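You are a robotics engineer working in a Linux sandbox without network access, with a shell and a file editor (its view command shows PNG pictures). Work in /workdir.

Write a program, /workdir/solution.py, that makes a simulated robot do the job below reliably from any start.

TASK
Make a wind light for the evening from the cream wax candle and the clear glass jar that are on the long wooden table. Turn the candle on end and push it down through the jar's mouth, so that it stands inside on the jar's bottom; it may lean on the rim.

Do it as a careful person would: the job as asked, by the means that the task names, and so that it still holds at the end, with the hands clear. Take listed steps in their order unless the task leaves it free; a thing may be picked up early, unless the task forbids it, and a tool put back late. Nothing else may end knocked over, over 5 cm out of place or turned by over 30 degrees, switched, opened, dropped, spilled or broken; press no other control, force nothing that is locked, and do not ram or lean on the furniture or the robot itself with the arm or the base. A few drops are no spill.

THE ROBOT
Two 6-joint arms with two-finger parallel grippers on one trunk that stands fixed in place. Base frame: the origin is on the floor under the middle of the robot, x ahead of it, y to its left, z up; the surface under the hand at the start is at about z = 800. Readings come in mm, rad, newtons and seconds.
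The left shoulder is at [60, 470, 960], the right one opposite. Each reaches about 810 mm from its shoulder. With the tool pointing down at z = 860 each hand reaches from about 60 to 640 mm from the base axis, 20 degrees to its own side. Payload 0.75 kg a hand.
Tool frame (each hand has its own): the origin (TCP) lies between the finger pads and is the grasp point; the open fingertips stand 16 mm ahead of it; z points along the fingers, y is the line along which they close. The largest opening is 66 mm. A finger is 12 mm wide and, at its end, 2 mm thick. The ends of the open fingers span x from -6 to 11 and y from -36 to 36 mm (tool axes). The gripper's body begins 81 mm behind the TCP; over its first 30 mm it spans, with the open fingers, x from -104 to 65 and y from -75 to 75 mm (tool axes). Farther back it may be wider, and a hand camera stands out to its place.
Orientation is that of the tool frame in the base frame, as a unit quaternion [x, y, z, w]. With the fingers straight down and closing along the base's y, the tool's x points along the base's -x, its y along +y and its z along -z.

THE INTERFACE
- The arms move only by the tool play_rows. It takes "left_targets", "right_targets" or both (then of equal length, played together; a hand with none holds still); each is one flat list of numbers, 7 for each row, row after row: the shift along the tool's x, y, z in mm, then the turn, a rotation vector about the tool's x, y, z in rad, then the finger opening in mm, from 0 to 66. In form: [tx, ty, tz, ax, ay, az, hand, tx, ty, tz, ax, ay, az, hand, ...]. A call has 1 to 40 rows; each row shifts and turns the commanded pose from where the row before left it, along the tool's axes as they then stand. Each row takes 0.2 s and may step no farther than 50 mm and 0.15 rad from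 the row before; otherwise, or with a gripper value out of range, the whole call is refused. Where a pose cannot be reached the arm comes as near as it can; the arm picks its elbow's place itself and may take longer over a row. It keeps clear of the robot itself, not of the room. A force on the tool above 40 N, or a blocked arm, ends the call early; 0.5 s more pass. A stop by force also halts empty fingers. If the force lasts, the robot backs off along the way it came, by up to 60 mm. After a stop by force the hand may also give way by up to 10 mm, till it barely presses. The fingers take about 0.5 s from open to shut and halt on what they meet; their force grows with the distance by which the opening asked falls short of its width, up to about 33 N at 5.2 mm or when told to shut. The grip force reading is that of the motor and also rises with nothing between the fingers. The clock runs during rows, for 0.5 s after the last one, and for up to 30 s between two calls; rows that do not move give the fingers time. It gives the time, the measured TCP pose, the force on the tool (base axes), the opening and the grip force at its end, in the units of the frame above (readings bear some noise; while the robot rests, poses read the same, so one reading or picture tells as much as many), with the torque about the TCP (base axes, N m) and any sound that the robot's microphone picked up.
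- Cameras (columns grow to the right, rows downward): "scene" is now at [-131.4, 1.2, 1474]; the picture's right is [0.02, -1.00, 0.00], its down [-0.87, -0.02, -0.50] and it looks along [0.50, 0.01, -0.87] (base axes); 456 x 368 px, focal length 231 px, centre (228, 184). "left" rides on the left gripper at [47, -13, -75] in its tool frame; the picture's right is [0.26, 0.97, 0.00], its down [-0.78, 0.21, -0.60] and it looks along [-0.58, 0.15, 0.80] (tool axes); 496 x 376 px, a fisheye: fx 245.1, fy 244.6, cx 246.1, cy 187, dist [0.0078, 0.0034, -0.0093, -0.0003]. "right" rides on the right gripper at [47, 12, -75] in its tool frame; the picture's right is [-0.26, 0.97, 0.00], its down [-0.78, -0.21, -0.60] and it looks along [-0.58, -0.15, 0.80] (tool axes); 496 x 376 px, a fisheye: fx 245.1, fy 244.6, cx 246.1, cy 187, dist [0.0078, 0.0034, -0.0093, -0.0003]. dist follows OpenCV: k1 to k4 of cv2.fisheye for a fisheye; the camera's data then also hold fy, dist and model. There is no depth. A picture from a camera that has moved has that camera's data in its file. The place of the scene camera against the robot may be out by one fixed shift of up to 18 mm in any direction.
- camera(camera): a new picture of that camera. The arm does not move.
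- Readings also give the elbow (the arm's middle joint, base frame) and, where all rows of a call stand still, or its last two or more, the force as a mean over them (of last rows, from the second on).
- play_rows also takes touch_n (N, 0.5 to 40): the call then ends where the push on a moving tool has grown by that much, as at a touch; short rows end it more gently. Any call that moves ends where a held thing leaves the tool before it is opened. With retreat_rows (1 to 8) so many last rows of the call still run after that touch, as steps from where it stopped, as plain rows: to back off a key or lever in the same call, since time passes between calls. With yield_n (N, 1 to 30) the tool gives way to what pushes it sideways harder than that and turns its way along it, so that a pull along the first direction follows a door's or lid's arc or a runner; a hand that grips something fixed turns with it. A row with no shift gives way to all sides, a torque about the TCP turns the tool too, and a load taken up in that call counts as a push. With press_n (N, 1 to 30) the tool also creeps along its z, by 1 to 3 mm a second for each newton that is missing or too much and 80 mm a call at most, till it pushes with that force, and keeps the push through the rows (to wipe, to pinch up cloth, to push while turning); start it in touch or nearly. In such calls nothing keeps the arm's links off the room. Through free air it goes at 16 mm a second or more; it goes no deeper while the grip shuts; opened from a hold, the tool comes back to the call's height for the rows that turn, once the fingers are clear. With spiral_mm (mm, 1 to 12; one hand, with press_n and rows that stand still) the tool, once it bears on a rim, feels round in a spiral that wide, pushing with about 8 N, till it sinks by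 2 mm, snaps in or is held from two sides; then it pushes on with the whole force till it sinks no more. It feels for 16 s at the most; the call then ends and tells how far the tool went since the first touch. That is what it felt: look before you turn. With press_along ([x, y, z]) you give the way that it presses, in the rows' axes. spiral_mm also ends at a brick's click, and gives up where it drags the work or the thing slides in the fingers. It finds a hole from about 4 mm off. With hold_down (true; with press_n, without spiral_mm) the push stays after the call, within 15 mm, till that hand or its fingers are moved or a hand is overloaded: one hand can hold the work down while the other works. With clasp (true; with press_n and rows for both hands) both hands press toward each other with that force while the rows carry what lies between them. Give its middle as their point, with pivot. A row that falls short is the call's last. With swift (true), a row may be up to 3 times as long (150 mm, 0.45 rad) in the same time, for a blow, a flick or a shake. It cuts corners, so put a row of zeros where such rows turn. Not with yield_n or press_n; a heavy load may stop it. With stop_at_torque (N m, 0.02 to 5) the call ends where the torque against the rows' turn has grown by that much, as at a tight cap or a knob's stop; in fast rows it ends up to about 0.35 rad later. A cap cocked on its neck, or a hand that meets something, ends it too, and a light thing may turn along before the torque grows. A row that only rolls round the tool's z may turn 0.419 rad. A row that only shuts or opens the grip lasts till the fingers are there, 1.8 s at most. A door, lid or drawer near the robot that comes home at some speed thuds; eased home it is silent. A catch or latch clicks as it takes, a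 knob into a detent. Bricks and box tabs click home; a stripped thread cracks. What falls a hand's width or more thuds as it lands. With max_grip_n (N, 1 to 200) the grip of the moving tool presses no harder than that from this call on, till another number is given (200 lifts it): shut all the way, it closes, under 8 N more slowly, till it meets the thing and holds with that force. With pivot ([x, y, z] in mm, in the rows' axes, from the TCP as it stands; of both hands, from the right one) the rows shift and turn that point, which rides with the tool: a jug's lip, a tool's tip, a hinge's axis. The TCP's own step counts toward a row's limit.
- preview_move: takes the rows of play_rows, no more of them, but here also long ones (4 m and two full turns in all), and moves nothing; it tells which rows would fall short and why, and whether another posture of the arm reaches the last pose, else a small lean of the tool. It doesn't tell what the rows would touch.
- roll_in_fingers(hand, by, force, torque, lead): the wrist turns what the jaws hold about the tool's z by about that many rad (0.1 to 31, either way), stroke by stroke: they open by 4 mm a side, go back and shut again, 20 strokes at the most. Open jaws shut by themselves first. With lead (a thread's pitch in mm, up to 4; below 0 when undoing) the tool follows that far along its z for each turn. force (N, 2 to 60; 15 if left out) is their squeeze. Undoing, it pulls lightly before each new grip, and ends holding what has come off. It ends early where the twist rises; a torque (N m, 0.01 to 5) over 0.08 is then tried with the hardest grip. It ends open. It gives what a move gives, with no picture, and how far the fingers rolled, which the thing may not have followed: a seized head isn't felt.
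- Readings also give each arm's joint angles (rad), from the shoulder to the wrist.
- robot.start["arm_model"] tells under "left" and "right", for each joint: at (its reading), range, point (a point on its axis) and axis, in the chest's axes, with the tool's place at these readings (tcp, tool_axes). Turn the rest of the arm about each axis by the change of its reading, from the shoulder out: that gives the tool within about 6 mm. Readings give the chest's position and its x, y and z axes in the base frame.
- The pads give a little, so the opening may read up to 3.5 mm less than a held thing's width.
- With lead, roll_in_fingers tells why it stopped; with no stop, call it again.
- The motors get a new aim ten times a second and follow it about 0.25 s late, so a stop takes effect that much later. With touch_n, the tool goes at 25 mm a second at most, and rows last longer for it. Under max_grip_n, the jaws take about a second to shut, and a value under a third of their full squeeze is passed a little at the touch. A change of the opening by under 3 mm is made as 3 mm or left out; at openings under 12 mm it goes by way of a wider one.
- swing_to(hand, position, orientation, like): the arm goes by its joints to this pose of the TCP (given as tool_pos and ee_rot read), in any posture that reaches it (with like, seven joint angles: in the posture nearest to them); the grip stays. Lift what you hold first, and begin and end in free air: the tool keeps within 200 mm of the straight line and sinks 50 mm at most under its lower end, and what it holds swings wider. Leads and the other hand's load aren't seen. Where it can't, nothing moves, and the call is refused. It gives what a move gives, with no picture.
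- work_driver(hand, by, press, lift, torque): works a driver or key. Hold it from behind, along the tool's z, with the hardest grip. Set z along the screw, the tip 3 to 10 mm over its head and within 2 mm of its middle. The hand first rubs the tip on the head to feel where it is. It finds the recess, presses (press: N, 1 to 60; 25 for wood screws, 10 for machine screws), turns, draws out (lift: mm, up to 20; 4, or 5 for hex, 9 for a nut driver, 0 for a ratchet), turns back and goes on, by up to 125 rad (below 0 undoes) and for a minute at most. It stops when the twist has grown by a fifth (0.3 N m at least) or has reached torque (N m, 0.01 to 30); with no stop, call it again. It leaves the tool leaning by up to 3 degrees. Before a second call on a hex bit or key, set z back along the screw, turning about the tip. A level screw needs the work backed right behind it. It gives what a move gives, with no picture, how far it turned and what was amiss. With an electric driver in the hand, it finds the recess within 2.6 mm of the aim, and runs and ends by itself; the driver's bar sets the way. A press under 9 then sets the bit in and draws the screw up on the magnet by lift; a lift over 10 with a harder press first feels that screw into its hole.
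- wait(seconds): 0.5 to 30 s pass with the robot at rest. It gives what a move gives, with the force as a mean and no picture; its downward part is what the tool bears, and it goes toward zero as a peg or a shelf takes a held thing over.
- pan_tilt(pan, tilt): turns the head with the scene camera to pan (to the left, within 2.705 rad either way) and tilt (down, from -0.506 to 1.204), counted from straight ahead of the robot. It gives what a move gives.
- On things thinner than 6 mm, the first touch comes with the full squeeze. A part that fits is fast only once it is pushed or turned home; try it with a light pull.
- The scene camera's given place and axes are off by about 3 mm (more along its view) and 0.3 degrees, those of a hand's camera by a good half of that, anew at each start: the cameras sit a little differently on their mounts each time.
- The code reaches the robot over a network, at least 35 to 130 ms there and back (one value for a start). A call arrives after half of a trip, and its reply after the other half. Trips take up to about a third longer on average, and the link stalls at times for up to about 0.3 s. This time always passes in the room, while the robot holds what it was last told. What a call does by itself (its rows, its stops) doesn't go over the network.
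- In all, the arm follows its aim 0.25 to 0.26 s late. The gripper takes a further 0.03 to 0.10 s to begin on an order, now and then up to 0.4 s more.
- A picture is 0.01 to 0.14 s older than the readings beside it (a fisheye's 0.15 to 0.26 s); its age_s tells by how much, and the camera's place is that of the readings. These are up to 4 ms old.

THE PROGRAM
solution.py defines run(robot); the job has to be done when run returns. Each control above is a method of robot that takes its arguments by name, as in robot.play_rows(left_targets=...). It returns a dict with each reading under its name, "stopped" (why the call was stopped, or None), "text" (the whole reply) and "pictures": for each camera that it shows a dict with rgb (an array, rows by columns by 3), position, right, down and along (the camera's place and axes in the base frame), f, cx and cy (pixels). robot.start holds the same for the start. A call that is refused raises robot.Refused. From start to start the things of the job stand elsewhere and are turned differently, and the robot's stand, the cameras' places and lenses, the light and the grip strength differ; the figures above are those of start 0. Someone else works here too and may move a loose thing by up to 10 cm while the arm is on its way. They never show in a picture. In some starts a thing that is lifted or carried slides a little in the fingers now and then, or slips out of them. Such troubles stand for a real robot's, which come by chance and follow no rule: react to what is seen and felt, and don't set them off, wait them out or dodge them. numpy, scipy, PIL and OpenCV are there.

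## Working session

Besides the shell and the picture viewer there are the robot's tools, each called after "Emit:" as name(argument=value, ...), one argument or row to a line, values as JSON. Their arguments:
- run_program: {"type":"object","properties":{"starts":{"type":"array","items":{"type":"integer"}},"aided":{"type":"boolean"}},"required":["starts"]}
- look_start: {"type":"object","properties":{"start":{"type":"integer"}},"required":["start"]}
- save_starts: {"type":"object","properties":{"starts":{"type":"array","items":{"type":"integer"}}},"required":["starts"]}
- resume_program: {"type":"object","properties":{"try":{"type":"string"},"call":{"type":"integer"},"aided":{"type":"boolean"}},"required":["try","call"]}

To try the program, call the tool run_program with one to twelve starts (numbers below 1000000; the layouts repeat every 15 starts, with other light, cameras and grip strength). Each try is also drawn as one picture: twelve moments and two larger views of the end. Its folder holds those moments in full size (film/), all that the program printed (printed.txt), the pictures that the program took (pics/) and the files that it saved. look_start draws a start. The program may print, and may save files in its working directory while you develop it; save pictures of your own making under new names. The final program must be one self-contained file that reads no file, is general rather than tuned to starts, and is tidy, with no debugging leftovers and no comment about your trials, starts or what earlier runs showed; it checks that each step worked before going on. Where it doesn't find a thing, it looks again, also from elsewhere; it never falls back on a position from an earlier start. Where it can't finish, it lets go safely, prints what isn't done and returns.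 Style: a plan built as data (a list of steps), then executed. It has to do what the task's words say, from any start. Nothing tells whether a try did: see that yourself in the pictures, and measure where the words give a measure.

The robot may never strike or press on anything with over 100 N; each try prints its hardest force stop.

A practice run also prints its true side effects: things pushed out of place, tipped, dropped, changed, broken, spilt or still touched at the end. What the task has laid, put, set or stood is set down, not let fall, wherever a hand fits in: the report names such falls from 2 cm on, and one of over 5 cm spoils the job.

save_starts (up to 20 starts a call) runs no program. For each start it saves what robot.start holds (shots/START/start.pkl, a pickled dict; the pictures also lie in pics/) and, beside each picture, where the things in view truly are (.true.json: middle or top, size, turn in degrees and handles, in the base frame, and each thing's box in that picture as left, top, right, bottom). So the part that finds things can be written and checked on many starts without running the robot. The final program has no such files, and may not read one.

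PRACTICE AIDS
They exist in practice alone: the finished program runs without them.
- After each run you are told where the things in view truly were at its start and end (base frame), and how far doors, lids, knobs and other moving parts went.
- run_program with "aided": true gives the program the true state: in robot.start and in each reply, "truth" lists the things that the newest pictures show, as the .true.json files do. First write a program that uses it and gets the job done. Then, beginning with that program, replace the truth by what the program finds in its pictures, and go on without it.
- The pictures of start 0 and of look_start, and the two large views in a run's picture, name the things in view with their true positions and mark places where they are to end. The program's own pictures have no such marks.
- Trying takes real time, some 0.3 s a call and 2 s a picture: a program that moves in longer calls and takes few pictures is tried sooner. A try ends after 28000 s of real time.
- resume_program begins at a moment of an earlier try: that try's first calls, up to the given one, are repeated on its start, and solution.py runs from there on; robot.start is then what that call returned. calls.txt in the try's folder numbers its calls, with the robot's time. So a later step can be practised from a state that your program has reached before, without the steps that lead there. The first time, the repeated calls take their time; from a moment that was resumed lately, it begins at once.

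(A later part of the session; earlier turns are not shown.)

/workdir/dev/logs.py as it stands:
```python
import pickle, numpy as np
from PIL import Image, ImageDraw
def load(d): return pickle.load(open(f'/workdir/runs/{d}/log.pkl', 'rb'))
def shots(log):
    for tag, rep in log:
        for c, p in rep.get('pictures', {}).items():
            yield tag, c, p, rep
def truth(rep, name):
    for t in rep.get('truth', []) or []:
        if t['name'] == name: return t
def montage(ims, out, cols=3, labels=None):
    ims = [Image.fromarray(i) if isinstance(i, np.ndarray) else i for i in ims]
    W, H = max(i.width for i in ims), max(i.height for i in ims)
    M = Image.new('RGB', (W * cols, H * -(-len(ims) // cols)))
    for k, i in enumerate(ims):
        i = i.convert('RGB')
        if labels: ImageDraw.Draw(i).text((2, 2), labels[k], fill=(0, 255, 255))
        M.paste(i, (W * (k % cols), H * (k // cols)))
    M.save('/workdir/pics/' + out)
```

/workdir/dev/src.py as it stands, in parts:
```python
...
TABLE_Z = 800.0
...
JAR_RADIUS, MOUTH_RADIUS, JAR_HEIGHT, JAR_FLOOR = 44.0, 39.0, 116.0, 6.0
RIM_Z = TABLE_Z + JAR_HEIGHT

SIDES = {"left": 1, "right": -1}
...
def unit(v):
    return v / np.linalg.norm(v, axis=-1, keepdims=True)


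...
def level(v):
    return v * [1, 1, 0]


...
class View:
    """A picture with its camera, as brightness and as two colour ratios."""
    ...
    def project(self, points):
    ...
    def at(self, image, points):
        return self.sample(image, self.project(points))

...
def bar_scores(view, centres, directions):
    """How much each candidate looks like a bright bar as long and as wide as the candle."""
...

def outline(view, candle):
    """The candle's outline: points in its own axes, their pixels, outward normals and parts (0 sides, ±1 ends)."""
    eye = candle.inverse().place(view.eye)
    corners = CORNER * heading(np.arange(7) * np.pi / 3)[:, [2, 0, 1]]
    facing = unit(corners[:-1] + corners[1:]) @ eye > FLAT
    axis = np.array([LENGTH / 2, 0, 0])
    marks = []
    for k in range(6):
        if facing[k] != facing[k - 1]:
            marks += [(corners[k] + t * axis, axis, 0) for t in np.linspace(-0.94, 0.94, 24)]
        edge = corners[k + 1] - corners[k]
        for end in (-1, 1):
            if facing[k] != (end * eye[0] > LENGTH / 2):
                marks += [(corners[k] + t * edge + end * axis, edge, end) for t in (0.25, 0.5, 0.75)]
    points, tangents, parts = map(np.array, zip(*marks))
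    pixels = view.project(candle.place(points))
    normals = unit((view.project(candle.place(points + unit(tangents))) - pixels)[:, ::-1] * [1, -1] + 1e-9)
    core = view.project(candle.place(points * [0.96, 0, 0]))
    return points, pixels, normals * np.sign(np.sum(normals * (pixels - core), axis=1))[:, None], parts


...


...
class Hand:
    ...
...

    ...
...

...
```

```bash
            trusted = slopes.T * weight / (1 + ((edges - now) / (0.35 * reach)) ** 2)
            x = x + spread * np.linalg.solve(trusted @ slopes + np.eye(6), trusted @ (edges - now) - x / spread)
        on_edge = (weight > 0.3) & (np.abs(edges - outward(x)) < 1.5)
        return x, np.array([on_edge[parts == part].sum() / max(np.sum(parts == part), 1) for part in (0, -1, 1)])

    def seek_end(candle, end):
        points, _, normals, parts = outline(view, candle)
        slides = span(2 * spread[0], 0.5)
        pixels = view.project(candle.place(points[parts == end]) + slides[:, None, None] * candle.axes[:, 0])
        strength = ndimage.gaussian_filter1d(edge_strength(view, pixels, normals[parts == end]).mean(axis=1), 1.5)
        best = np.argmax(strength - 0.1 * np.abs(slides) / slides[-1])
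        return slides[best], strength[best]

    half_width = CORNER * view.lens["f"] / np.linalg.norm(guess.at - view.eye)
    x = np.zeros(6)
    for share in (0.8, 0.5, 0.3):
        x, _ = pull(x, max(share * half_width, 2.0), False)
    candle = pose(x)
    slides, strengths = np.transpose([seek_end(candle, end) for end in (-1, 1)])
    centre = candle.at + np.average(slides, weights=strengths ** 3 + 1e-6) * candle.axes[:, 0]
    if strengths.min() > 0.5:
        centre = view.eye + (centre - view.eye) * LENGTH / (LENGTH + slides[1] - slides[0])
    x[:3] = guess.inverse().place(centre)
    for reach in (3.0, 2.5, 2.0):
        x, seen = pull(x, reach, True)
    return pose(x), seen


def find_candle(view, centres, directions, spread, up=UP, tries=3):
    """Fit the most bar-like of the candidates; gives the best pose and how much of its outline is seen."""
    scores = bar_scores(view, centres, directions)
    fits = []
    while len(fits) < tries and np.isfinite(scores.max()):
        k = scores.argmax()
        fits.append(fit_candle(view, candle_pose(centres[k], directions[k], up), spread))
        if fits[-1][1].min() > 0.85:
            break
        ends_apart = np.linalg.norm(centres - centres[k], axis=1) + \
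            LENGTH / 2 * np.linalg.norm(directions - directions[k], axis=1)
        scores[ends_apart < 14] = -np.inf
    return max(fits, key=lambda fit: fit[1] @ [2, 1, 1])


def table_spots(step):
    """Places on the table's plane that an arm may reach."""
    return grid(np.arange(170, 800, step), span(620, step), [TABLE_Z])


def search_lying_candle(view):
    """The candle anywhere on the table, or None."""
    spots = table_spots(7) + UP * FLAT
    surround = cv2.medianBlur(view.light.astype(np.uint8), 25).astype(np.float32)
    spots = spots[view.at(view.light, spots) > 1.2 * view.at(surround, spots) + 10]
    if not len(spots):
        return None
    directions = heading(np.radians(np.arange(0, 180, 5)))
    candle, seen = find_candle(view, np.repeat(spots, len(directions), axis=0), np.tile(directions, (len(spots), 1)),
                               (10, 10, 8, 0.01, 0.02, 0.1), tries=6)
    if seen[0] < 0.6 or seen[1:].mean() < 0.45:
        return None
    on_table = view.eye + (candle.at - view.eye) * (view.eye[2] - TABLE_Z - FLAT) / (view.eye[2] - candle.at[2])
    return candle_pose(on_table, unit(level(candle.axes[:, 0])))


def track_lying_candle(view, expected, leeway):
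    """The candle within leeway of where it is expected, or None."""
    options = grid(span(leeway, 8), span(leeway, 3), span(0.2, 0.03))
    candle, seen = find_candle(view, expected.place(level(options)), heading(options[:, 2]) @ expected.axes.T,
                               (15, 15, 10, 0.07, 0.07, 0.1))
    return candle if seen[0] > 0.65 and seen[1:].min() > 0.4 else None


def track_held_candle(view, tool, hold):
    """The candle in the tool's axes, allowing for a slide and a turn between the fingers, or None."""
    options = grid(span(16, 8), span(6, 3), span(0.6, 0.05))
    lever = (hold.at - PAD_AHEAD * UP) @ hold.axes[:, 0]
    directions = Rotation.from_rotvec(options[:, 2:] * [0, 1, 0]).apply(hold.axes[:, 0])
    centres = hold.at - lever * hold.axes[:, 0] + (lever + options[:, :1]) * directions + options[:, 1:2] * UP
    unmoved = fit_candle(view, tool.carrying(hold), (12, 3, 5, 0.2, 0.1, 0.03))
    candle, seen = unmoved if unmoved[1].min() > 0.75 else max(
        unmoved, find_candle(view, tool.place(centres), directions @ tool.axes.T, (12, 3, 5, 0.2, 0.1, 0.03),
                             up=tool.axes @ hold.axes[:, 2]), key=lambda fit: fit[1] @ [2, 1, 1])
    return tool.inverse().carrying(candle) if seen[0] > 0.55 and seen[1:].min() > 0.3 else None


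def track_upright_candle(view, expected):
    """The foot of the upright candle, at its expected distance from the camera, or None."""
    side, upward = view.across(expected.at)
    options = grid(span(60, 3), span(48, 6), span(0.18, 0.03))
    candle, seen = find_candle(view, expected.at + options[:, :2] @ [side, upward],
                               unit(expected.axes[:, 0] + options[:, 2:] * side),
                               (12, 10, 10, 0.01, 0.08, 0.08), up=expected.axes[:, 2])
    if seen[0] < 0.45 or seen[2] < 0.4:
        return None
    return view.eye + unit(foot(candle) - view.eye) * np.linalg.norm(foot(expected) - view.eye)


def candle_in_jar(view, jar):
    """Whether the candle is seen to stand on the jar's floor and to come out through its mouth."""
    room = grid(span(30, 5), span(30, 5), [0])
    room = room[np.linalg.norm(room, axis=1) <= 30]
    feet = jar + UP * JAR_FLOOR + np.repeat(room, len(room), axis=0)
    directions = unit(feet - jar - UP * JAR_HEIGHT - np.tile(room, (len(room), 1)))
    candle, seen = find_candle(view, feet - LENGTH / 2 * directions, directions, (6, 6, 6, 0.01, 0.06, 0.06),
                               up=view.eye - jar)
    off = view.across(jar) @ (foot(candle) - jar - UP * JAR_FLOOR)
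    return seen[0] > 0.5 and seen[1:].max() > 0.4 and np.linalg.norm(off) < JAR_RADIUS


# The jar's outline from obliquely above, as (to the side, toward the camera, height).
JAR_OUTLINE = np.array([(40 * np.sin(a), 40 * np.cos(a), 8) for a in np.radians(span(75, 25))] +
                       [(s * JAR_RADIUS, 0, z) for s in (-1, 1) for z in (25, 42, 59, 76, 92)] +
                       [(MOUTH_RADIUS * np.sin(a), -MOUTH_RADIUS * np.cos(a), JAR_HEIGHT)
                        for a in np.radians(span(75, 25))])


def jar_scores(view, bases, depths):
    """From 0 to 1: how much greener the picture is inside the jar's outline than outside it."""
    middles = (bases + UP * JAR_HEIGHT / 2)[:, None]
    sight = unit(middles - view.eye)
    toward = -unit(level(sight))
    edge = bases[:, None] + JAR_OUTLINE[:, :1] * np.cross(UP, toward) + JAR_OUTLINE[:, 1:2] * toward + \
        JAR_OUTLINE[:, 2:] * UP
    outward = unit(np.cross(sight, np.cross(edge - middles, sight)))
    usual = np.median(view.at(view.green, bases))
    green = np.maximum(view.green, usual - 0.06)
    inside, outside = (np.mean([view.at(green, edge + s * d * outward) for d in depths], axis=0) for s in (-1, 1))
    return np.clip((inside - outside) / 0.08, -0.5, 1).mean(axis=1)


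def find_jar(view, bases, steps):
    """The best of the candidate places for the jar's base, refined along the two steps; None if there is no jar."""
    scores = jar_scores(view, bases, (7, 15))
    if scores.max() < 0.4:
        return None
    bases = bases[scores.argmax()] + grid(span(14, 1), span(14, 1)) @ steps
    scores = jar_scores(view, bases, (2.5, 5, 8))
    return np.average(bases, axis=0, weights=np.maximum(scores - 0.93 * scores.max(), 0) + 1e-9)


def search_jar(view):
    """The middle of the jar's base anywhere on the table, or None."""
    return find_jar(view, table_spots(8), np.eye(3)[:2])


def track_jar(view, expected):
    """The jar's base at its expected distance from a camera whose aim is not well known, or None."""
    steps = view.across(expected + UP * JAR_HEIGHT / 2)
    return find_jar(view, expected + grid(span(72, 6), span(72, 6)) @ steps, steps)


def bare_table(view, points, near):
    """Whether all the points have the colour of the wood round the place near."""
    wood = near + 110 * heading(np.linspace(0, 2 * np.pi, 60))
    red, green = (view.at(image, points) - np.median(view.at(image, wood)) for image in (view.red, view.green))
    bright = view.at(view.light, points) / np.median(view.at(view.light, wood))
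    return np.mean((np.abs(red) < 0.17) & (np.abs(green) < 0.06) & (np.abs(np.log(bright + 1e-3)) < 0.7)) > 0.96


# ---------------------------------------------------------------- moving

class Hand:
    """One arm with its gripper and camera. aim is the commanded pose, hold the candle in the tool's axes."""

    def __init__(self, job, side):
        self.job, self.side = job, side
        self.arm = Arm(job.readings["arm_model"][side], np.array(job.readings["chest position"]))
        self.aim, self.opening, self.hold = self.pose(), OPEN, None
        self.home = Pose(np.array([330.0, 430.0 * SIDES[side], 1100.0]), frame(-UP, heading(np.pi)))

    def read(self, name):
        return self.job.readings[f"{self.side}_{name}"]

    def pose(self):
        return Pose(np.array(self.read("tool_pos")), Rotation.from_quat(self.read("ee_rot")).as_matrix())

    def candle(self):
        return self.pose().carrying(self.hold)

    def grips_candle(self):
        return self.opening == 0 and 2 * FLAT - 6 < self.read("grip_width") < 2 * CORNER + 4

    def hull(self):
        return HAND_HULL if self.hold is None else np.vstack([HAND_HULL, self.hold.place(SPINE)])

    def play(self, poses):
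        for first in range(0, len(poses), 40):
            rows = []
            for pose in poses[first:first + 40]:
                rows += [*self.aim.inverse().place(pose.at), *turn_between(self.aim.axes, pose.axes), self.opening]
                self.aim = pose
            stopped = self.job.call("play_rows", **{f"{self.side}_targets": [float(v) for v in rows]})["stopped"]
            if stopped:
                self.aim = self.pose()
            if self.hold is not None and not self.grips_candle():
                self.hold = None
                raise Setback("the candle slipped out of the fingers")
            if stopped:
                raise Setback(stopped)

    def fingers(self, opening):
        self.opening = opening
        self.play([self.aim] * 3)

    def line(self, goal, step=20.0):
        start = self.aim
        shift, rotvec = goal.at - start.at, turn_between(start.axes, goal.axes)
        rows = int(max(np.linalg.norm(shift) / step, np.linalg.norm(rotvec) / 0.08)) + 1
        self.play([Pose(start.at + shift * t, start.axes @ turn(rotvec * t)) for t in np.arange(1, rows + 1) / rows])

    def shift(self, by, step=20.0):
        self.line(self.aim.shifted(by), step)

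    def steer(self, goal, step=20.0):
        """Move so that the measured place comes to the goal, though the soft joints trail the command."""
        self.line(goal.shifted(self.aim.at - self.pose().at), step)

    def travel(self, goal):
        """Go to the goal by the joints, with the hand and its load kept above the jar on the way."""
        start, end = self.arm.joints(self.aim), self.arm.joints(goal)
        if end is None:
            raise Setback("a place is out of reach")
        if start is None:
            start = np.array(self.read("joint angles"))
        hull = self.hull()

        def lowest(pose):
            return pose.place(hull)[:, 2].min()

        floor, rows = min(RIM_Z + 40, lowest(self.aim), lowest(goal)), 3
        while True:
            t = np.arange(1, rows + 1) / rows
            poses = [self.arm.forward(start + (end - start) * s) for s in t - 0.1 * np.sin(2 * np.pi * t)]
            poses = [pose.shifted(UP * max(0.0, floor - lowest(pose))) for pose in poses]
            haste = max(max(np.linalg.norm(b.at - a.at) / 40, np.linalg.norm(turn_between(a.axes, b.axes)) / 0.13)
                        for a, b in zip([self.aim] + poses, poses))
            if haste <= 1 or rows > 120:
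                return self.play(poses)
            rows = int(rows * haste) + 1

    def feel_down(self, depth, step=4.0):
        """Go down by small steps, by depth at the most; True once the tool no longer follows."""
        start = self.pose().at
        heights = [start[2]]
        while heights[-1] > start[2] - depth:
            self.shift(0.3 * level(start - self.pose().at) - UP * step)
            heights.append(self.pose().at[2])
            if len(heights) > 3 and heights[-4] - heights[-1] < 0.8 * step:
                return True
        return False

    def park(self):
        if np.linalg.norm(self.aim.at - self.home.at) > 5:
            self.opening = OPEN
            self.travel(self.home)


class Job:
    """The robot, its latest readings and what is known of the table."""

    def __init__(self, robot):
        self.robot, self.readings = robot, dict(robot.start)
        self.hands = [Hand(self, side) for side in SIDES]
        self.scene_eye = np.array(robot.start["pictures"]["scene"]["position"])
        self.overview = self.jar = self.candle = None
        self.done = False

    def call(self, control, **arguments):
        try:
            reply = getattr(self.robot, control)(**arguments)
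        except self.robot.Refused as refusal:
            for hand in self.hands:
                hand.aim = hand.pose()
            raise Setback(f"{control} was refused: {refusal}") from refusal
        self.readings.update(reply)
        return reply

    def look(self, camera):
        view = View(self.call("camera", camera=camera)["pictures"][camera])
        if camera == "scene":
            self.scene_eye = view.eye
        return view

    def other(self, hand):
        return next(h for h in self.hands if h is not hand)

    def holder(self):
        return next((h for h in self.hands if h.hold is not None), None)

    def views(self):
        """Pictures of the table, one after the other: by the head from several sides, then by the free hands."""
        for pan, tilt in HEAD_POSES:
            self.call("pan_tilt", pan=pan, tilt=tilt)
            yield self.look("scene")
        for hand in self.hands:
            if hand.hold is None:
                outward = heading(SIDES[hand.side] * 2.3)
                hand.travel(Pose(np.array([300.0, 220.0 * SIDES[hand.side], 1120.0]),
                                 frame(-UP - 0.2 * outward, outward)))
                view = self.look(hand.side)
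                hand.park()
                yield view


# ---------------------------------------------------------------- choosing poses

def grasp_pose(candle, tilt):
    along = unit(level(candle.axes[:, 0]))
    grip = candle.at - (LENGTH / 2 - INSET) * candle.axes[:, 0]
    return Pose(grip, frame(along * np.sin(tilt) - UP * np.cos(tilt), -along)).backed(PAD_AHEAD)


def hover_pose(grasp):
    """Above a grasp, with the whole candle in the hand camera's view."""
    return grasp.backed(150).shifted(30 * unit(level(grasp.axes[:, 0])))


def grasp_room(hand, grasp, jar):
    gap = min(jar_gap(grasp.backed(back).place(HAND_HULL), jar) for back in (0, 40, 80))
    return min(hand.arm.ease(grasp, hover_pose(grasp), grasp.shifted(UP * 150)), gap - 12)


def upright_pose(hold, facing, foot_at):
    """The tool pose that stands the held candle on end at foot_at, with the fingers facing that azimuth."""
    axes = frame(-UP, heading(facing)) @ frame(hold.axes[:, 0], UP).T
    return Pose(foot_at - axes @ foot(hold), axes)


def best_facing(job, hand, hold):
    """(room, azimuth) for putting the candle in, with the hand beside the scene camera's line of sight."""
    options = []
    for aside in np.radians(np.arange(45, 126, 8)):
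        facing = azimuth(job.jar - job.scene_eye) - SIDES[hand.side] * aside
        bottom = upright_pose(hold, facing, job.jar + UP * JAR_FLOOR)
        room = hand.arm.ease(bottom, bottom.shifted(UP * 80), bottom.shifted(UP * 145), bottom.backed(70))
        options.append((min(room, 35) - 6 * abs(aside - 1.4), room, facing))
    return max(options)[1:]


def grips(job, hand, candle):
    """All ways for the hand to take the candle, as (room, candle with its foot chosen, tilt)."""
    for sense, tilt in product((1, -1), TILTS):
        taken = candle_pose(candle.at, sense * candle.axes[:, 0])
        yield grasp_room(hand, grasp_pose(taken, tilt), job.jar), taken, tilt


def jar_room(job, hand, tilt):
    candle = candle_pose(np.zeros(3), heading(0.0))
    return best_facing(job, hand, grasp_pose(candle, tilt).inverse().carrying(candle))[0]


def relay_spot(job, hand, start):
    """(candle pose, tilt) on bare table where the hand can lay it and the hand that reaches the jar can take it."""
    rooms = {(h, tilt): jar_room(job, h, tilt) for h in job.hands for tilt in TILTS}
    taker = max(rooms, key=rooms.get)[0]
    patch = grid(span(LENGTH / 2 + 30, 15), span(45, 15), [-FLAT])
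    options = []
    for x, y, yaw in grid(np.arange(280, 521, 40), span(240, 40), np.radians(np.arange(0, 360, 30))):
        candle = candle_pose(np.array([x, y, TABLE_Z + FLAT]), heading(yaw))
        room = min(grasp_room(hand, grasp_pose(candle, TILTS[0]), job.jar), jar_gap(candle.place(SPINE), job.jar) - 50)
        if room > 0 and bare_table(job.overview, candle.place(patch), job.jar):
            room = min(room, max(min(r, max(rooms[taker, tilt], 5)) for r, _, tilt in grips(job, taker, candle)))
            options.append((min(room, 40) - np.linalg.norm(level(candle.at - start)) / 30, candle))
    if not options:
        raise Setback("there is no free place on the table for the candle")
    return max(options, key=lambda option: option[0])[1]


def watch_pose(job, hand):
    """A pose from which the free hand's camera sees the jar's mouth, square to the scene camera's view."""
    options = []
    for aside, distance, rise in product((0, -0.35, 0.35), (350, 400, 460, 520), np.radians([48, 40, 32, 25])):
        outward = heading(azimuth(job.jar - job.scene_eye) + SIDES[hand.side] * (np.pi / 2 + aside))
        lean = np.radians(68) - rise
        axes = frame(-UP * np.cos(lean) - outward * np.sin(lean), outward)
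        eye = job.jar + UP * JAR_HEIGHT + distance * (outward * np.cos(rise) + UP * np.sin(rise))
        pose = Pose(eye - axes @ [47, 0, -75], axes)
        options.append((min(hand.arm.ease(pose), 10) - distance / 30 + 14 * rise - 6 * abs(aside), pose))
    pose = max(options, key=lambda option: option[0])[1]
    return pose if hand.arm.ease(pose) > 0 else None


# ---------------------------------------------------------------- the steps

def hover_over_candle(job, hand, candle, tilt):
    hand.opening = OPEN
    hand.travel(hover_pose(grasp_pose(candle, tilt)))
    job.candle = track_lying_candle(job.look(hand.side), candle, 48)
    if job.candle is None:
        raise Setback("the candle is not where it was seen")


def close_in(job, hand, tilt):
    """Bring the fingers down round the candle's top end, looking anew at each height."""
    for height, opening, tries in ((60, OPEN, 1), (26, AJAR, 4)):
        for _ in range(tries):
            grasp = grasp_pose(job.candle, tilt)
            if grasp_room(hand, grasp, job.jar) < -12:
                raise Setback("there is no room for the hand at the candle")
            hand.opening = opening
            hand.steer(grasp.shifted(UP * height))
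            job.candle = track_lying_candle(job.look(hand.side), job.candle, 24)
            if job.candle is None:
                raise Setback("the candle has gone from under the hand")
            off = (grasp_pose(job.candle, tilt).at - hand.pose().at) @ hand.pose().axes[:, 1]
            if abs(off) < 3:
                break
    if abs(off) > 7:
        raise Setback("the hand does not come to rest over the candle")


def grip_candle(job, hand, tilt):
    grasp = grasp_pose(job.candle, tilt)
    hand.steer(grasp.shifted(UP * 7), step=8)
    hand.feel_down(hand.pose().at[2] - grasp.at[2] + 6, step=3)
    candle = track_lying_candle(job.look(hand.side), job.candle, 12)
    if candle is None:
        raise Setback("the candle is not between the fingers")
    seen = hand.pose().inverse().carrying(candle)
    hand.aim = hand.aim.shifted(UP * 0)
    hand.fingers(0.0)
    if not hand.grips_candle():
        raise Setback("the fingers missed the candle")
    hand.hold = candle_pose(seen.at * [1, 0, 1], unit(seen.axes[:, 0] * [1, 0, 1]), -UP)


def check_hold(job, hand):
    """Measure how the candle sits in the fingers."""
    view = job.look(hand.side)
    hand.hold = track_held_candle(view, hand.pose(), hand.hold) or hand.hold


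def lift_candle(job, hand):
    hand.shift(UP * 45, step=10)
    check_hold(job, hand)
    hand.shift(UP * (RIM_Z + 40 - hand.pose().place(hand.hull())[:, 2].min()))


def lay_candle_down(job, hand, spot):
    grasp = grasp_pose(spot, TILTS[0])
    hand.travel(grasp.shifted(UP * 150))
    hand.steer(grasp.shifted(UP * 22))
    if not hand.feel_down(45):
        raise Setback("the table was not felt under the candle")
    hand.hold = None
    hand.fingers(AJAR)
    hand.line(hand.aim.backed(160))


def turn_on_end(job, hand, facing):
    """Turn the candle upright short of the jar, with its foot above the height of the rim."""
    poses = [upright_pose(hand.hold, facing, job.jar + UP * (JAR_HEIGHT + 45) - short * heading(facing))
             for short in (120, 80, 40, 0)]
    hand.travel(next((pose for pose in poses if hand.arm.ease(pose) > 0), poses[-1]))
    check_hold(job, hand)


def post_lookout(job, hand):
    pose = watch_pose(job, hand)
    if pose is not None:
        hand.travel(pose)


def foot_offset(job, hand):
    """Where the candle's foot is, from the middle of the jar's base.

    Each camera tells the offset square to its line of sight; the arm's readings fill in the rest.
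    """
    expected = hand.candle()
    scene = job.look("scene")
    jar = search_jar(scene)
    if jar is not None and np.linalg.norm(jar - job.jar) > 25:
        job.jar = jar
        raise Setback("the jar has been moved")
    weight = np.diag(1 / np.array([25.0, 25.0, 7.0]) ** 2)
    pull = weight @ (foot(expected) - job.jar)
    lookout = job.look(job.other(hand).side)
    told = 0
    for view, base, error in ((scene, jar, 2.5), (lookout, track_jar(lookout, job.jar), 4.0)):
        if base is not None:
            seen = track_upright_candle(view, expected.shifted(base - job.jar))
            if seen is not None:
                across = view.across(seen)
                weight += across.T @ across / error ** 2
                pull += across.T @ across @ (seen - base) / error ** 2
                told += 1
    if not told:
        raise Setback("no camera sees both the candle's foot and the jar")
    return np.linalg.solve(weight, pull)


def centre_over_mouth(job, hand, facing):
    hand.line(upright_pose(hand.hold, facing, job.jar + UP * (JAR_HEIGHT + 38)))
    for _ in range(5):
        check_hold(job, hand)
        offset = foot_offset(job, hand)
        if np.linalg.norm(level(offset)) < 7:
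            return
        hand.shift(UP * np.clip(JAR_HEIGHT + 30 - offset[2], -8, 40) - level(offset))
    raise Setback("the candle does not come to rest over the jar's mouth")


def enter_mouth(job, hand):
    hand.shift(UP * (RIM_Z + 18 - foot(hand.candle())[2]), step=8)
    if hand.feel_down(foot(hand.candle())[2] - RIM_Z + 22, step=5):
        raise Setback("the candle met the jar's rim")
    check_hold(job, hand)
    offset = level(foot_offset(job, hand))
    if np.linalg.norm(offset) > MOUTH_RADIUS - CORNER:
        raise Setback("the candle is not in the jar's mouth")
    hand.shift(-0.7 * offset)


def push_to_bottom(job, hand):
    floor = TABLE_Z + JAR_FLOOR
    hand.shift(UP * (floor + 20 - foot(hand.candle())[2]), step=8)
    if not hand.feel_down(foot(hand.candle())[2] - floor + 22):
        raise Setback("the jar's bottom was not felt")
    check_hold(job, hand)
    if abs(foot(hand.candle())[2] - floor) > 20:
        raise Setback("the candle stopped short of the jar's bottom")


def let_go(job, hand):
    hand.hold = None
    hand.fingers(OPEN)
    hand.line(hand.aim.backed(70), step=12)
    hand.shift(UP * 110)


def check_wind_light(job, hand):
    scene = job.look("scene")
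    jar = search_jar(scene)
    if jar is None or not candle_in_jar(scene, jar):
        lookout = job.look(hand.side)
        jar = track_jar(lookout, job.jar)
        if jar is None or not candle_in_jar(lookout, jar):
            raise Setback("the candle is not seen standing in the jar")
    job.done = True


def park_hands(job):
    for hand in job.hands:
        if hand.hold is None:
            hand.park()


# ---------------------------------------------------------------- the plan

def survey(job):
    """Find the jar and, unless a hand holds it, the candle."""
    park_hands(job)
    jar = candle = None
    held = job.holder() is not None
    for view in job.views():
        if job.overview is None:
            job.overview = view
        found = search_jar(view)
        if found is not None and not held and candle_in_jar(view, found):
            job.done = True
            return
        jar = found if jar is None else jar
        if candle is None and not held:
            candle = search_lying_candle(view)
        if jar is not None and (held or candle is not None):
            job.jar, job.candle = jar, candle
            return
    raise Setback(f"the {'jar' if jar is None else 'candle'} is not to be seen")


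def picking_steps(hand, candle, tilt):
    return [(hover_over_candle, hand, candle, tilt), (close_in, hand, tilt), (grip_candle, hand, tilt),
            (lift_candle, hand)]


def placing_steps(job, hand, facing):
    lookout = job.other(hand)
    return [(turn_on_end, hand, facing), (post_lookout, lookout), (centre_over_mouth, hand, facing),
            (enter_mouth, hand), (push_to_bottom, hand), (let_go, hand), (check_wind_light, lookout), (park_hands,)]


def make_plan(job):
    """The steps from the present state on, each as (function, arguments...)."""
    if job.done:
        return []
    hand = job.holder()
    if hand is not None:
        room, facing = best_facing(job, hand, hand.hold)
        if room > -8:
            return placing_steps(job, hand, facing)
        return [(lay_candle_down, hand, relay_spot(job, hand, hand.candle().at))]
    options = [(room, jar_room(job, hand, tilt), hand, candle, tilt)
               for hand in job.hands for room, candle, tilt in grips(job, hand, job.candle) if room > -8]
    if not options:
        raise Setback("no hand can get at the candle")
    direct = [o for o in options if min(o[:2]) > 0]
    _, room, hand, candle, tilt = max(direct or options, key=lambda o: min(*o[:2 if direct else 1], 25)
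                                      - 25 * abs(o[4] - TILTS[0]) + jar_gap(grasp_pose(*o[3:]).at[None], job.jar) / 100)
    if direct:
        hold = grasp_pose(candle, tilt).inverse().carrying(candle)
        return picking_steps(hand, candle, tilt) + placing_steps(job, hand, best_facing(job, hand, hold)[1])
    return picking_steps(hand, candle, tilt) + [(lay_candle_down, hand, relay_spot(job, hand, candle.at))]


def draw_back(job):
    """After a setback: open empty fingers and raise the hands clear of the table and the jar."""
    for hand in job.hands:
        if hand.hold is None and hand.opening < AJAR:
            hand.fingers(AJAR)
        rise = RIM_Z + 45 - hand.pose().place(hand.hull())[:, 2].min()
        if rise > 15:
            hand.shift(UP * rise, step=15)


def run(robot):
    job = Job(robot)
    for _ in range(ROUNDS):
        try:
            draw_back(job)
            survey(job)
            for step, *arguments in make_plan(job):
                step(job, *arguments)
        except Setback as setback:
            print(f"Setback: {setback}.")
        if job.done:
            print("The candle stands in the jar.")
            return
    print("Not done: the candle does not stand in the jar.")
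EOF
cat > dev/tail.py <<'EOF'


# ---- development recorder
import pickle as _pk, time as _time, contextlib as _cl, traceback as _tb
np.set_printoptions(precision=1, suppress=True, linewidth=220)
_LOG, _STEP, _TRUE, _SHORT = [], ['start'], {}, []
class _Rec:
    def __init__(s, robot):
        s._r, s.start, s.Refused, s.now = robot, robot.start, robot.Refused, dict(robot.start)
        s.keep('start', robot.start, {})
    def keep(s, name, rep, kw):
        s.now.update(rep)
        for t in rep.get('truth', []) or []: _TRUE[t['name']] = t
        _LOG.append((_STEP[0], {**s.now, 'pictures': rep.get('pictures', {}), 'arm_model': None, 'call': name, 'kw': kw}))
    def __getattr__(s, name):
        def f(**kw):
            rep = getattr(s._r, name)(**kw); s.keep(name, rep, kw); return rep
        return f
def _fmt(v):
    if isinstance(v, Pose): return f'<{v.at} x{np.round(v.axes[:, 0] * 100)}>'
    return str(v)
def _wrap_step(name):
    f = globals()[name]
    def g(*a, **k):
        _STEP[0] = name; print('##', name, 'call', len(_LOG) - 1, [x.side if isinstance(x, Hand) else _fmt(x) for x in a[1:]])
        try: return f(*a, **k)
        except Setback as e:
            _SHORT.append(f'{name}: {str(e)[:60]}'); raise
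    globals()[name] = g
for _n in 'survey draw_back hover_over_candle close_in grip_candle lift_candle lay_candle_down turn_on_end post_lookout centre_over_mouth enter_mouth push_to_bottom let_go check_wind_light'.split(): _wrap_step(_n)
def _wrap_see(name):
    f = globals()[name]
    def g(*a, **k):
        t = _time.process_time(); _FIT.clear(); r = f(*a, **k)
        n = [i for i, (_, rep) in enumerate(_LOG) if any(p is getattr(a[0], 'lens', None) for p in rep['pictures'].values())]
        if n: _LOG[n[0]][1].setdefault('seen', []).append((name, [tuple(x) if isinstance(x, Pose) else x for x in a[1:]], tuple(r) if isinstance(r, Pose) else r))
        print('   ', name, n, _fmt(r), [np.round(x * 100) for x in _FIT], f'{_time.process_time() - t:.1f}s')
        if name == 'foot_offset' and 'wax candle' in _TRUE:
            c = _TRUE['wax candle']; tl, yw = np.radians([c['tilt'], c['yaw']])
            d = np.array([np.cos(yw) * np.cos(tl), np.sin(yw) * np.cos(tl), np.sin(tl)])
            print('      truth', c['centre'], c['tilt'], c['yaw'], c['foot_top_z'], _TRUE['jar']['top'], 'kin foot', foot(a[1].candle()))
        return r
    globals()[name] = g
_FIT = []; _fit = fit_candle
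def fit_candle(*a):
    r = _fit(*a); _FIT.append(r[1]); return r
for _n in 'search_lying_candle track_lying_candle track_held_candle track_upright_candle candle_in_jar search_jar track_jar foot_offset'.split(): _wrap_see(_n)
_play = Hand.play
def _p(s, poses):
    try: _play(s, poses)
    finally: print('  play', s.side[0], len(poses), 't', s.job.readings['clock'], s.pose().at, 'lag', s.pose().at - s.aim.at, 'F', s.read('force'), 'w', s.read('grip_width'))
Hand.play = _p
_run = run
def run(robot):
    with open('out.txt', 'w') as out:
        try:
            with _cl.redirect_stdout(out): _run(_Rec(robot))
        finally:
            _pk.dump(_LOG, open('log.pkl', 'wb'))
    print(_SHORT, open('out.txt').read().splitlines()[-1])
EOF
cat > dev/t3.py <<'EOF'
import sys, time, json; sys.path.insert(0,'/workdir/dev')
from logs import *
import src as S
np.set_printoptions(precision=1,suppress=True,linewidth=200)
items=[(f'shot{i}',pickle.load(open(f'/workdir/shots/{i}/start.pkl','rb'))['pictures']['scene'],{'truth':json.load(open(f'/workdir/shots/{i}/pics/000_scene.true.json'))['things']}) for i in range(20)]
items+=[(d,p,r) for d in [f'003_start{k}' for k in (0,1,3,7,8,14)] for t,c,p,r in shots(load(d)) if t=='survey']
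for n,p,r in items:
    v=S.View(p); t0=time.time(); c=S.search_lying_candle(v); t1=time.time(); j=S.search_jar(v); t2=time.time()
    b=S.table_spots(8); sc=S.jar_scores(v,b,(7,15)); k=sc.argmax(); sec=sc[np.linalg.norm(b-b[k],axis=1)>100].max()
    C=np.array(truth(r,'wax candle')['centre']); J=np.array(truth(r,'jar')['top'])-[0,0,6]
    print(n, None if c is None else (c.at-C)[:2], None if j is None else (j-J)[:2], None if c is None or j is None else (j-J-c.at+C)[:2], f'{sc[k]:.2f} {sec:.2f}', j is not None and S.candle_in_jar(v,j), f'{t1-t0:.1f} {t2-t1:.1f}')
EOF
python3 dev/t3.py
```

```text
shot0 [-1.2 -1.9] [ 2.7 -0.8] [3.9 1.1] 0.84 0.24 True 0.2 0.1
shot1 [ 14.2 -10.4] [18.3 -6.8] [4.1 3.6] 0.86 0.32 True 0.2 0.1
shot2 [ 8.4 -0.2] [11.  -8.9] [ 2.6 -8.7] 0.79 0.31 True 0.2 0.1
shot3 [ 7. -6.] [11.3 -7. ] [ 4.3 -1. ] 0.82 0.34 True 0.2 0.1
shot4 [ 2.9 -7.8] [4.4 0.8] [1.5 8.6] 0.77 0.22 True 0.2 0.1
shot5 [ 7.9 -9.6] [ 9.2 -5.2] [1.3 4.4] 0.88 0.27 True 0.2 0.1
shot6 [0.6 9.9] [3.2 5.6] [ 2.6 -4.4] 0.81 0.33 True 0.1 0.1
shot7 [1.9 9. ] [ 5.1 18.6] [3.1 9.6] 0.88 0.34 True 0.2 0.1
shot8 [-1.7  0.2] [-7.7  7.7] [-6.1  7.6] 0.73 0.31 True 0.2 0.1
shot9 [16.7  4.1] [22.8  4.9] [6.1 0.9] 0.83 0.25 True 0.2 0.1
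shot10 [11.4 -7.9] [12.   2.3] [ 0.6 10.3] 0.69 0.34 True 0.2 0.1
shot11 [-5.5 -6.7] [-1.9 -9.5] [ 3.6 -2.8] 0.88 0.30 True 0.1 0.1
shot12 [ 1.3 12.9] [ 2.5 18. ] [1.2 5.2] 0.80 0.27 True 0.2 0.1
shot13 [ 4.9 11.3] [ 5.7 18.2] [0.9 6.8] 0.88 0.35 True 0.2 0.1
shot14 [ 5.1 10.3] [8.9 8.8] [ 3.8 -1.5] 0.80 0.30 True 0.1 0.1
shot15 [ 0.2 -4. ] [2.9 6.6] [ 2.8 10.6] 0.73 0.26 True 0.1 0.1
shot16 [-5.3 -4.9] [-2.7  0.3] [2.6 5.1] 0.87 0.42 True 0.2 0.1
shot17 [  5.6 -12.8] [  8.6 -15.9] [ 3.  -3.1] 0.89 0.23 True 0.1 0.1
shot18 [-4.3  1.9] [2.6 3.2] [6.9 1.3] 0.91 0.36 True 0.1 0.1
shot19 [-3.3  8.1] [-0.5  3.7] [ 2.8 -4.5] 0.77 0.24 True 0.2 0.1
003_start0 [-1.2 -1.8] [ 1.9 -2.9] [ 3.1 -1.1] 0.87 0.22 True 0.1 0.1
003_start1 [ 10.7 -10.7] [13.3 -6.9] [2.6 3.8] 0.90 0.22 True 0.1 0.1
003_start3 [ 8.9 -5.1] [13.8 -7.2] [ 4.9 -2.1] 0.90 0.24 True 0.1 0.1
003_start7 [1.1 9.1] [ 5.4 19.2] [ 4.3 10.1] 0.87 0.25 True 0.1 0.1
003_start7 [1.7 7.5] [ 5.3 18.8] [ 3.6 11.2] 0.87 0.23 True 0.1 0.1
003_start7 [-0.5  9.9] [ 4.4 19.5] [4.9 9.6] 0.86 0.21 True 0.1 0.1
003_start8 [-1.  -0.4] [-0.8  8.4] [0.1 8.9] 0.78 0.23 True 0.1 0.1
003_start14 [ 4.9 10.2] [ 7.  11.3] [2.1 1.1] 0.88 0.30 True 0.1 0.1
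```

```bash
cd /workdir; cat > dev/t4.py <<'EOF'
import sys, time, json; sys.path.insert(0,'/workdir/dev')
from logs import *
import src as S
items=[(d,p,r) for d in [f'003_start{k}' for k in (0,1,3,7,8,14)] for t,c,p,r in [x for x in shots(load(d)) if x[0]=='survey'][:1]]
ims=[];ims2=[]
Z=5
for n,p,r in items:
    v=S.View(p); c=S.search_lying_candle(v); j=S.search_jar(v)
    C=np.array(truth(r,'wax candle')['centre']); J=np.array(truth(r,'jar')['top'])-[0,0,6]+(c.at-C)*[1,1,0]
    m=v.project(J+[0,0,58]).round().astype(int); x0,y0=m-24
    for k,im in enumerate((p['rgb'],np.clip(100+v.green*700,0,255).astype(np.uint8))):
        I=Image.fromarray(im).convert('RGB').crop((x0,y0,x0+48,y0+48)).resize((48*Z,48*Z),Image.BICUBIC); d=ImageDraw.Draw(I)
        for base,col in ((J,(255,0,0)),(j,(0,255,255)))[:k+1]:
            tw=-S.unit(S.level(base-v.eye)); e=base+S.JAR_OUTLINE[:,:1]*np.cross(S.UP,tw)+S.JAR_OUTLINE[:,1:2]*tw+S.JAR_OUTLINE[:,2:]*S.UP
            for x,y in (v.project(e)-[x0,y0]+.5)*Z: d.ellipse([x-1,y-1,x+1,y+1],fill=col)
        (ims,ims2)[k].append(I)
side=[Image.open(f'/workdir/runs/002_start0/pics/{k}_right.png').crop(b).resize((240,240),Image.BICUBIC) for k,b in (('022',(164,272,264,372)),('018',(162,252,262,352)),('013',(163,198,263,298)))]
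montage(ims+ims2+side,'a.png',6)
EOF
python3 dev/t4.py
```

```text
(no output)
```

View /workdir/pics/a.png

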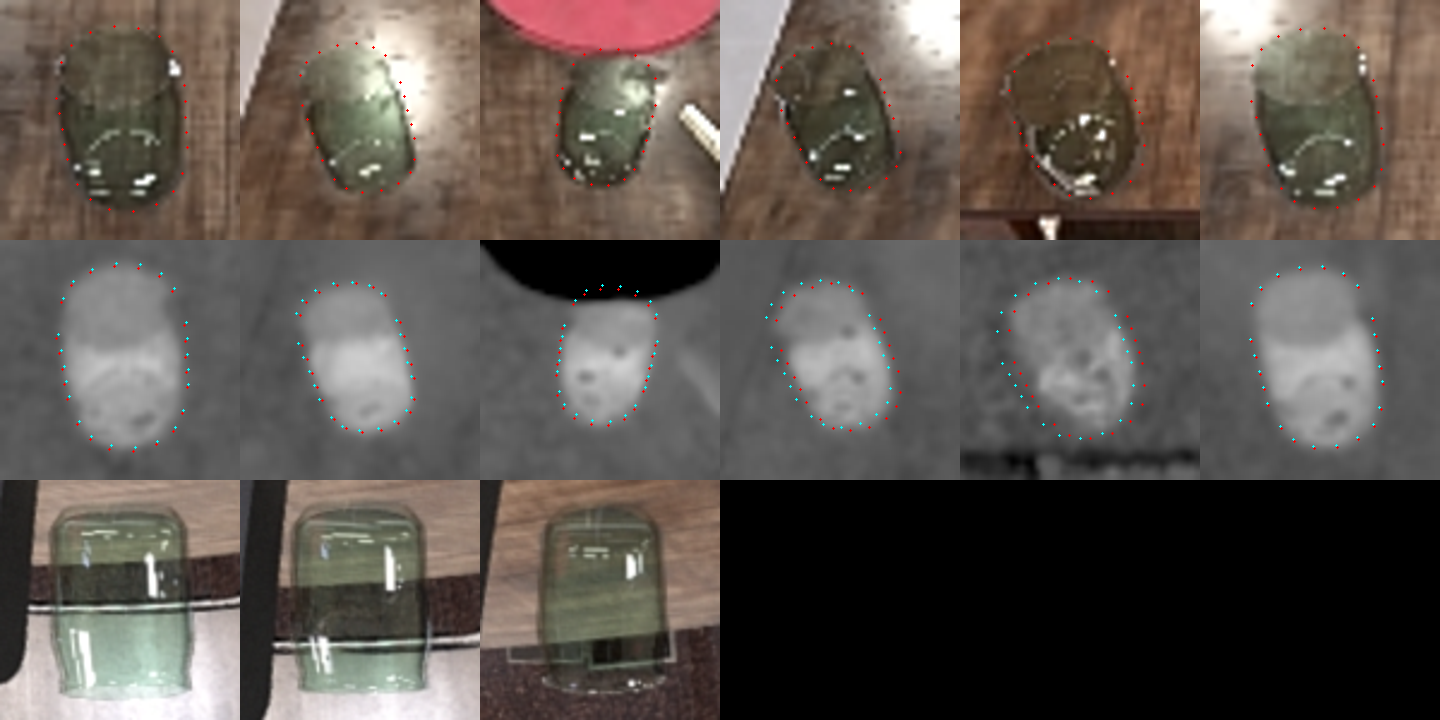

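```bash
cd /workdir; python3 - <<'EOF'
s=open('dev/src.py').read()
s=s.replace('''    inside, outside = (np.mean([view.at(green, edge + s * d * outward) for d in depths], axis=0) for s in (-1, 1))
    return np.clip((inside - outside) / 0.08, -0.5, 1).mean(axis=1)''','''    inside, outside = (np.mean([view.at(green, edge + (s * d - WALL) * outward) for d in depths], axis=0)
                       for s in (-1, 1))
    return np.tanh(np.maximum(inside - outside, -0.04) / 0.09).mean(axis=1)''')
s=s.replace("RIM_Z = TABLE_Z + JAR_HEIGHT\n","WALL = 4.0                                 # the tint of the glass begins this far inside its outline\nRIM_Z = TABLE_Z + JAR_HEIGHT\n")
s=s.replace("if scores.max() < 0.4:","if scores.max() < 0.42:")
s=s.replace("    return seen[0] > 0.5 and seen[1:].max() > 0.4 and np.linalg.norm(off) < JAR_RADIUS","    return contrast(view, candle) > 0.33 and seen[0] > 0.5 and np.linalg.norm(off) < JAR_RADIUS")
s=s.replace('''def outline(view, candle):''','''def contrast(view, candle):
    return bar_scores(view, candle.at[None], candle.axes.T[:1])[0]


def outline(view, candle):''')
s=s.replace("    if seen[0] < 0.6 or seen[1:].mean() < 0.45:","    if contrast(view, candle) < 0.3 or seen[0] < 0.6 or seen[1:].mean() < 0.45:")
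s=s.replace("    return max(fits, key=lambda fit: fit[1] @ [2, 1, 1])","    return max(fits, key=lambda fit: fit[1] @ [2, 1, 1] + 4 * contrast(view, fit[0]))")
s=s.replace("        if fits[-1][1].min() > 0.85:","        if fits[-1][1].min() > 0.85 and scores[k] > 0.3:")
open('dev/src.py','w').write(s)
t=open('dev/tail.py').read()
t=t.replace("_FIT.append(r[1])","_FIT.append(np.r_[r[1], contrast(a[0], r[0])])")
open('dev/tail.py','w').write(t)
EOF
python3 dev/t3.py | cut -d']' -f3- | paste - - ; cat dev/src.py dev/tail.py > solution.py
```

```text
 [0.6 1.1] 0.70 0.18 False 0.2 0.1	 [-0.   1.7] 0.68 0.27 False 0.2 0.1
 [-0.4 -2.3] 0.68 0.26 False 0.2 0.1	 [-4.  -0.1] 0.71 0.32 False 0.2 0.1
 [0.1 3. ] 0.64 0.18 False 0.1 0.1	 [-1.2  2.4] 0.72 0.22 False 0.2 0.1
 [3.1 0.7] 0.68 0.25 False 0.1 0.1	 [1.6 3.7] 0.71 0.28 False 0.2 0.1
 [12.3  4.1] 0.63 0.24 False 0.2 0.1	 [ 0.9 -0.4] 0.68 0.20 False 0.2 0.1
 [-4.7  5.4] 0.59 0.32 False 0.2 0.1	 [-1.5 -0.6] 0.71 0.23 False 0.1 0.1
 [-0.6  1.5] 0.65 0.24 False 0.1 0.1	 [0.5 0.8] 0.72 0.28 False 0.1 0.1
 [-3.  -0.7] 0.70 0.25 False 0.1 0.1	 [3.1 4.5] 0.62 0.24 False 0.1 0.1
 [-0.2 -1.3] 0.70 0.33 False 0.2 0.1	 [0.2 1.3] 0.71 0.20 False 0.1 0.1
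 [ 0.5 -2.5] 0.77 0.29 False 0.1 0.1	 [-0.2  0.6] 0.63 0.19 False 0.1 0.1
 [1.8 0.6] 0.70 0.17 False 0.1 0.1	 [-1.4  0.1] 0.71 0.18 False 0.1 0.1
 [-2.7 -1.7] 0.76 0.19 False 0.1 0.1	 [2.8 4.7] 0.71 0.22 False 0.1 0.1
 [2.1 6.1] 0.71 0.20 False 0.1 0.1	 [3.5 3.7] 0.70 0.18 False 0.1 0.1
 [7.3 4.1] 0.66 0.23 False 0.1 0.1	 [0.5 0.6] 0.71 0.23 False 0.1 0.1
```

Emit:
run_program(
  starts=[0,1,3,7,8,14],
  aided=true,
)

```text
start 0: the program ran to its end; ended at 103 s after 84 calls; force stops 1, the hardest at 78 N; side effects: none; picture: runs/004_start0/film.png
truly, at the start (base frame, mm): wax candle middle [295.0, -161.0, 809.0], turned 92.0 degrees; jar top [414.0, 71.0, 806.0], turned 177.0 degrees; preserving jar middle [414.0, 71.0, 858.0], turned 177.0 degrees; quilted pot pad middle [690.0, -215.0, 807.0]
truly, at the end (base frame, mm): wax candle middle [412.0, 71.0, 896.0], turned -59.0 degrees; jar top [414.0, 71.0, 806.0], turned 177.0 degrees; preserving jar middle [414.0, 71.0, 858.0], turned 177.0 degrees
['grip_candle: stopped in row 1 (right hand): the force on the tool passed '] The candle stands in the jar.

start 1: the program ran to its end; ended at 93 s after 84 calls; force stops 0; side effects: none; picture: runs/004_start1/film.png
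truly, at the start (base frame, mm): wax candle middle [440.0, 45.0, 809.0], turned 79.0 degrees; jar top [561.0, 269.0, 806.0], turned -159.0 degrees; preserving jar middle [561.0, 269.0, 858.0], turned -159.0 degrees; quilted pot pad middle [690.0, -165.0, 807.0]
truly, at the end (base frame, mm): wax candle middle [556.0, 288.0, 894.0], turned 132.0 degrees; jar top [562.0, 270.0, 806.0], turned -158.0 degrees; preserving jar middle [562.0, 270.0, 858.0], turned -158.0 degrees
["enter_mouth: the candle met the jar's rim"] The candle stands in the jar.

start 3: the program ran to its end; ended at 180 s after 163 calls; force stops 9, the hardest at 59 N; side effects: none; picture: runs/004_start3/film.png
truly, at the start (base frame, mm): wax candle middle [404.0, -271.0, 809.0], turned 26.0 degrees; jar top [424.0, -132.0, 806.0], turned 97.0 degrees; preserving jar middle [424.0, -132.0, 858.0], turned 97.0 degrees
truly, at the end (base frame, mm): wax candle middle [353.0, -305.0, 809.0], turned 26.0 degrees; jar top [424.0, -132.0, 806.0], turned 97.0 degrees; preserving jar middle [424.0, -132.0, 858.0], turned 97.0 degrees
['close_in: the candle has gone from under the hand', 'grip_candle: stopped in row 1 (right hand): the force on the tool passed ', 'grip_candle: stopped in row 1 (right hand): the force on the tool passed ', 'grip_candle: stopped in row 1 (right hand): the force on the tool passed ', 'grip_candle: stopped in row 1 (right hand): the force on the tool passed ', 'grip_candle: stopped in row 1 (right hand): the force on the tool passed ', 'grip_candle: stopped in row 1 (right hand): the force on the tool passed ', 'grip_candle: stopped in row 1 (right hand): the force on the tool passed ', 'grip_candle: stopped in row 1 (right hand): the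 force on the tool passed ', 'grip_candle: stopped in row 1 (right hand): the force on the tool passed '] Not done: the candle does not stand in the jar.

start 7: the program ran to its end; ended at 150 s after 165 calls; force stops 0; side effects: none; picture: runs/004_start7/film.png
truly, at the start (base frame, mm): wax candle middle [402.0, -138.0, 809.0], turned -113.0 degrees; jar top [483.0, 297.0, 806.0], turned -92.0 degrees; preserving jar middle [483.0, 297.0, 858.0], turned -92.0 degrees; quilted pot pad middle [690.0, -165.0, 807.0]
truly, at the end (base frame, mm): wax candle middle [492.0, 297.0, 896.0], turned -160.0 degrees; jar top [483.0, 297.0, 806.0], turned -92.0 degrees; preserving jar middle [483.0, 297.0, 858.0], turned -92.0 degrees
["centre_over_mouth: the candle does not come to rest over the jar's mouth", "centre_over_mouth: the candle does not come to rest over the jar's mouth", "centre_over_mouth: no camera sees both the candle's foot and the jar"] The candle stands in the jar.

start 8: the program ran to its end; ended at 84 s after 71 calls; force stops 0; side effects: none; picture: runs/004_start8/film.png
truly, at the start (base frame, mm): wax candle middle [294.0, -21.0, 809.0], turned 58.0 degrees; jar top [264.0, 203.0, 806.0], turned -100.0 degrees; preserving jar middle [264.0, 203.0, 858.0], turned -100.0 degrees; quilted pot pad middle [690.0, -165.0, 807.0]
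truly, at the end (base frame, mm): wax candle middle [254.0, 219.0, 894.0], turned -60.0 degrees; jar top [261.0, 203.0, 806.0], turned -95.0 degrees; preserving jar middle [261.0, 203.0, 858.0], turned -95.0 degrees
[] The candle stands in the jar.

start 14: the program ran to its end; ended at 214 s after 183 calls; force stops 6, the hardest at 74 N; side effects: none; picture: runs/004_start14/film.png
truly, at the start (base frame, mm): wax candle middle [356.0, -213.0, 809.0], turned -106.0 degrees; jar top [472.0, 144.0, 806.0], turned -155.0 degrees; preserving jar middle [472.0, 144.0, 858.0], turned -155.0 degrees; quilted pot pad middle [690.0, -165.0, 807.0]
truly, at the end (base frame, mm): wax candle middle [337.0, -204.0, 809.0], turned -112.0 degrees; jar top [472.0, 144.0, 806.0], turned -155.0 degrees; quilted pot pad middle [690.0, -165.0, 807.0]; preserving jar middle [472.0, 144.0, 858.0], turned -155.0 degrees
['grip_candle: the candle is not between the fingers', 'grip_candle: stopped in row 1 (right hand): the force on the tool passed ', 'grip_candle: the candle is not between the fingers', 'grip_candle: the candle is not between the fingers', 'grip_candle: stopped in row 1 (right hand): the force on the tool passed ', 'grip_candle: stopped in row 1 (right hand): the force on the tool passed ', 'grip_candle: stopped in row 1 (right hand): the force on the tool passed ', 'grip_candle: stopped in row 1 (right hand): the force on the tool passed ', 'grip_candle: stopped in row 1 (right hand): the force on the tool passed ', 'grip_candle: the candle is not between the fingers'] Not done: the candle does not stand in the jar.
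```

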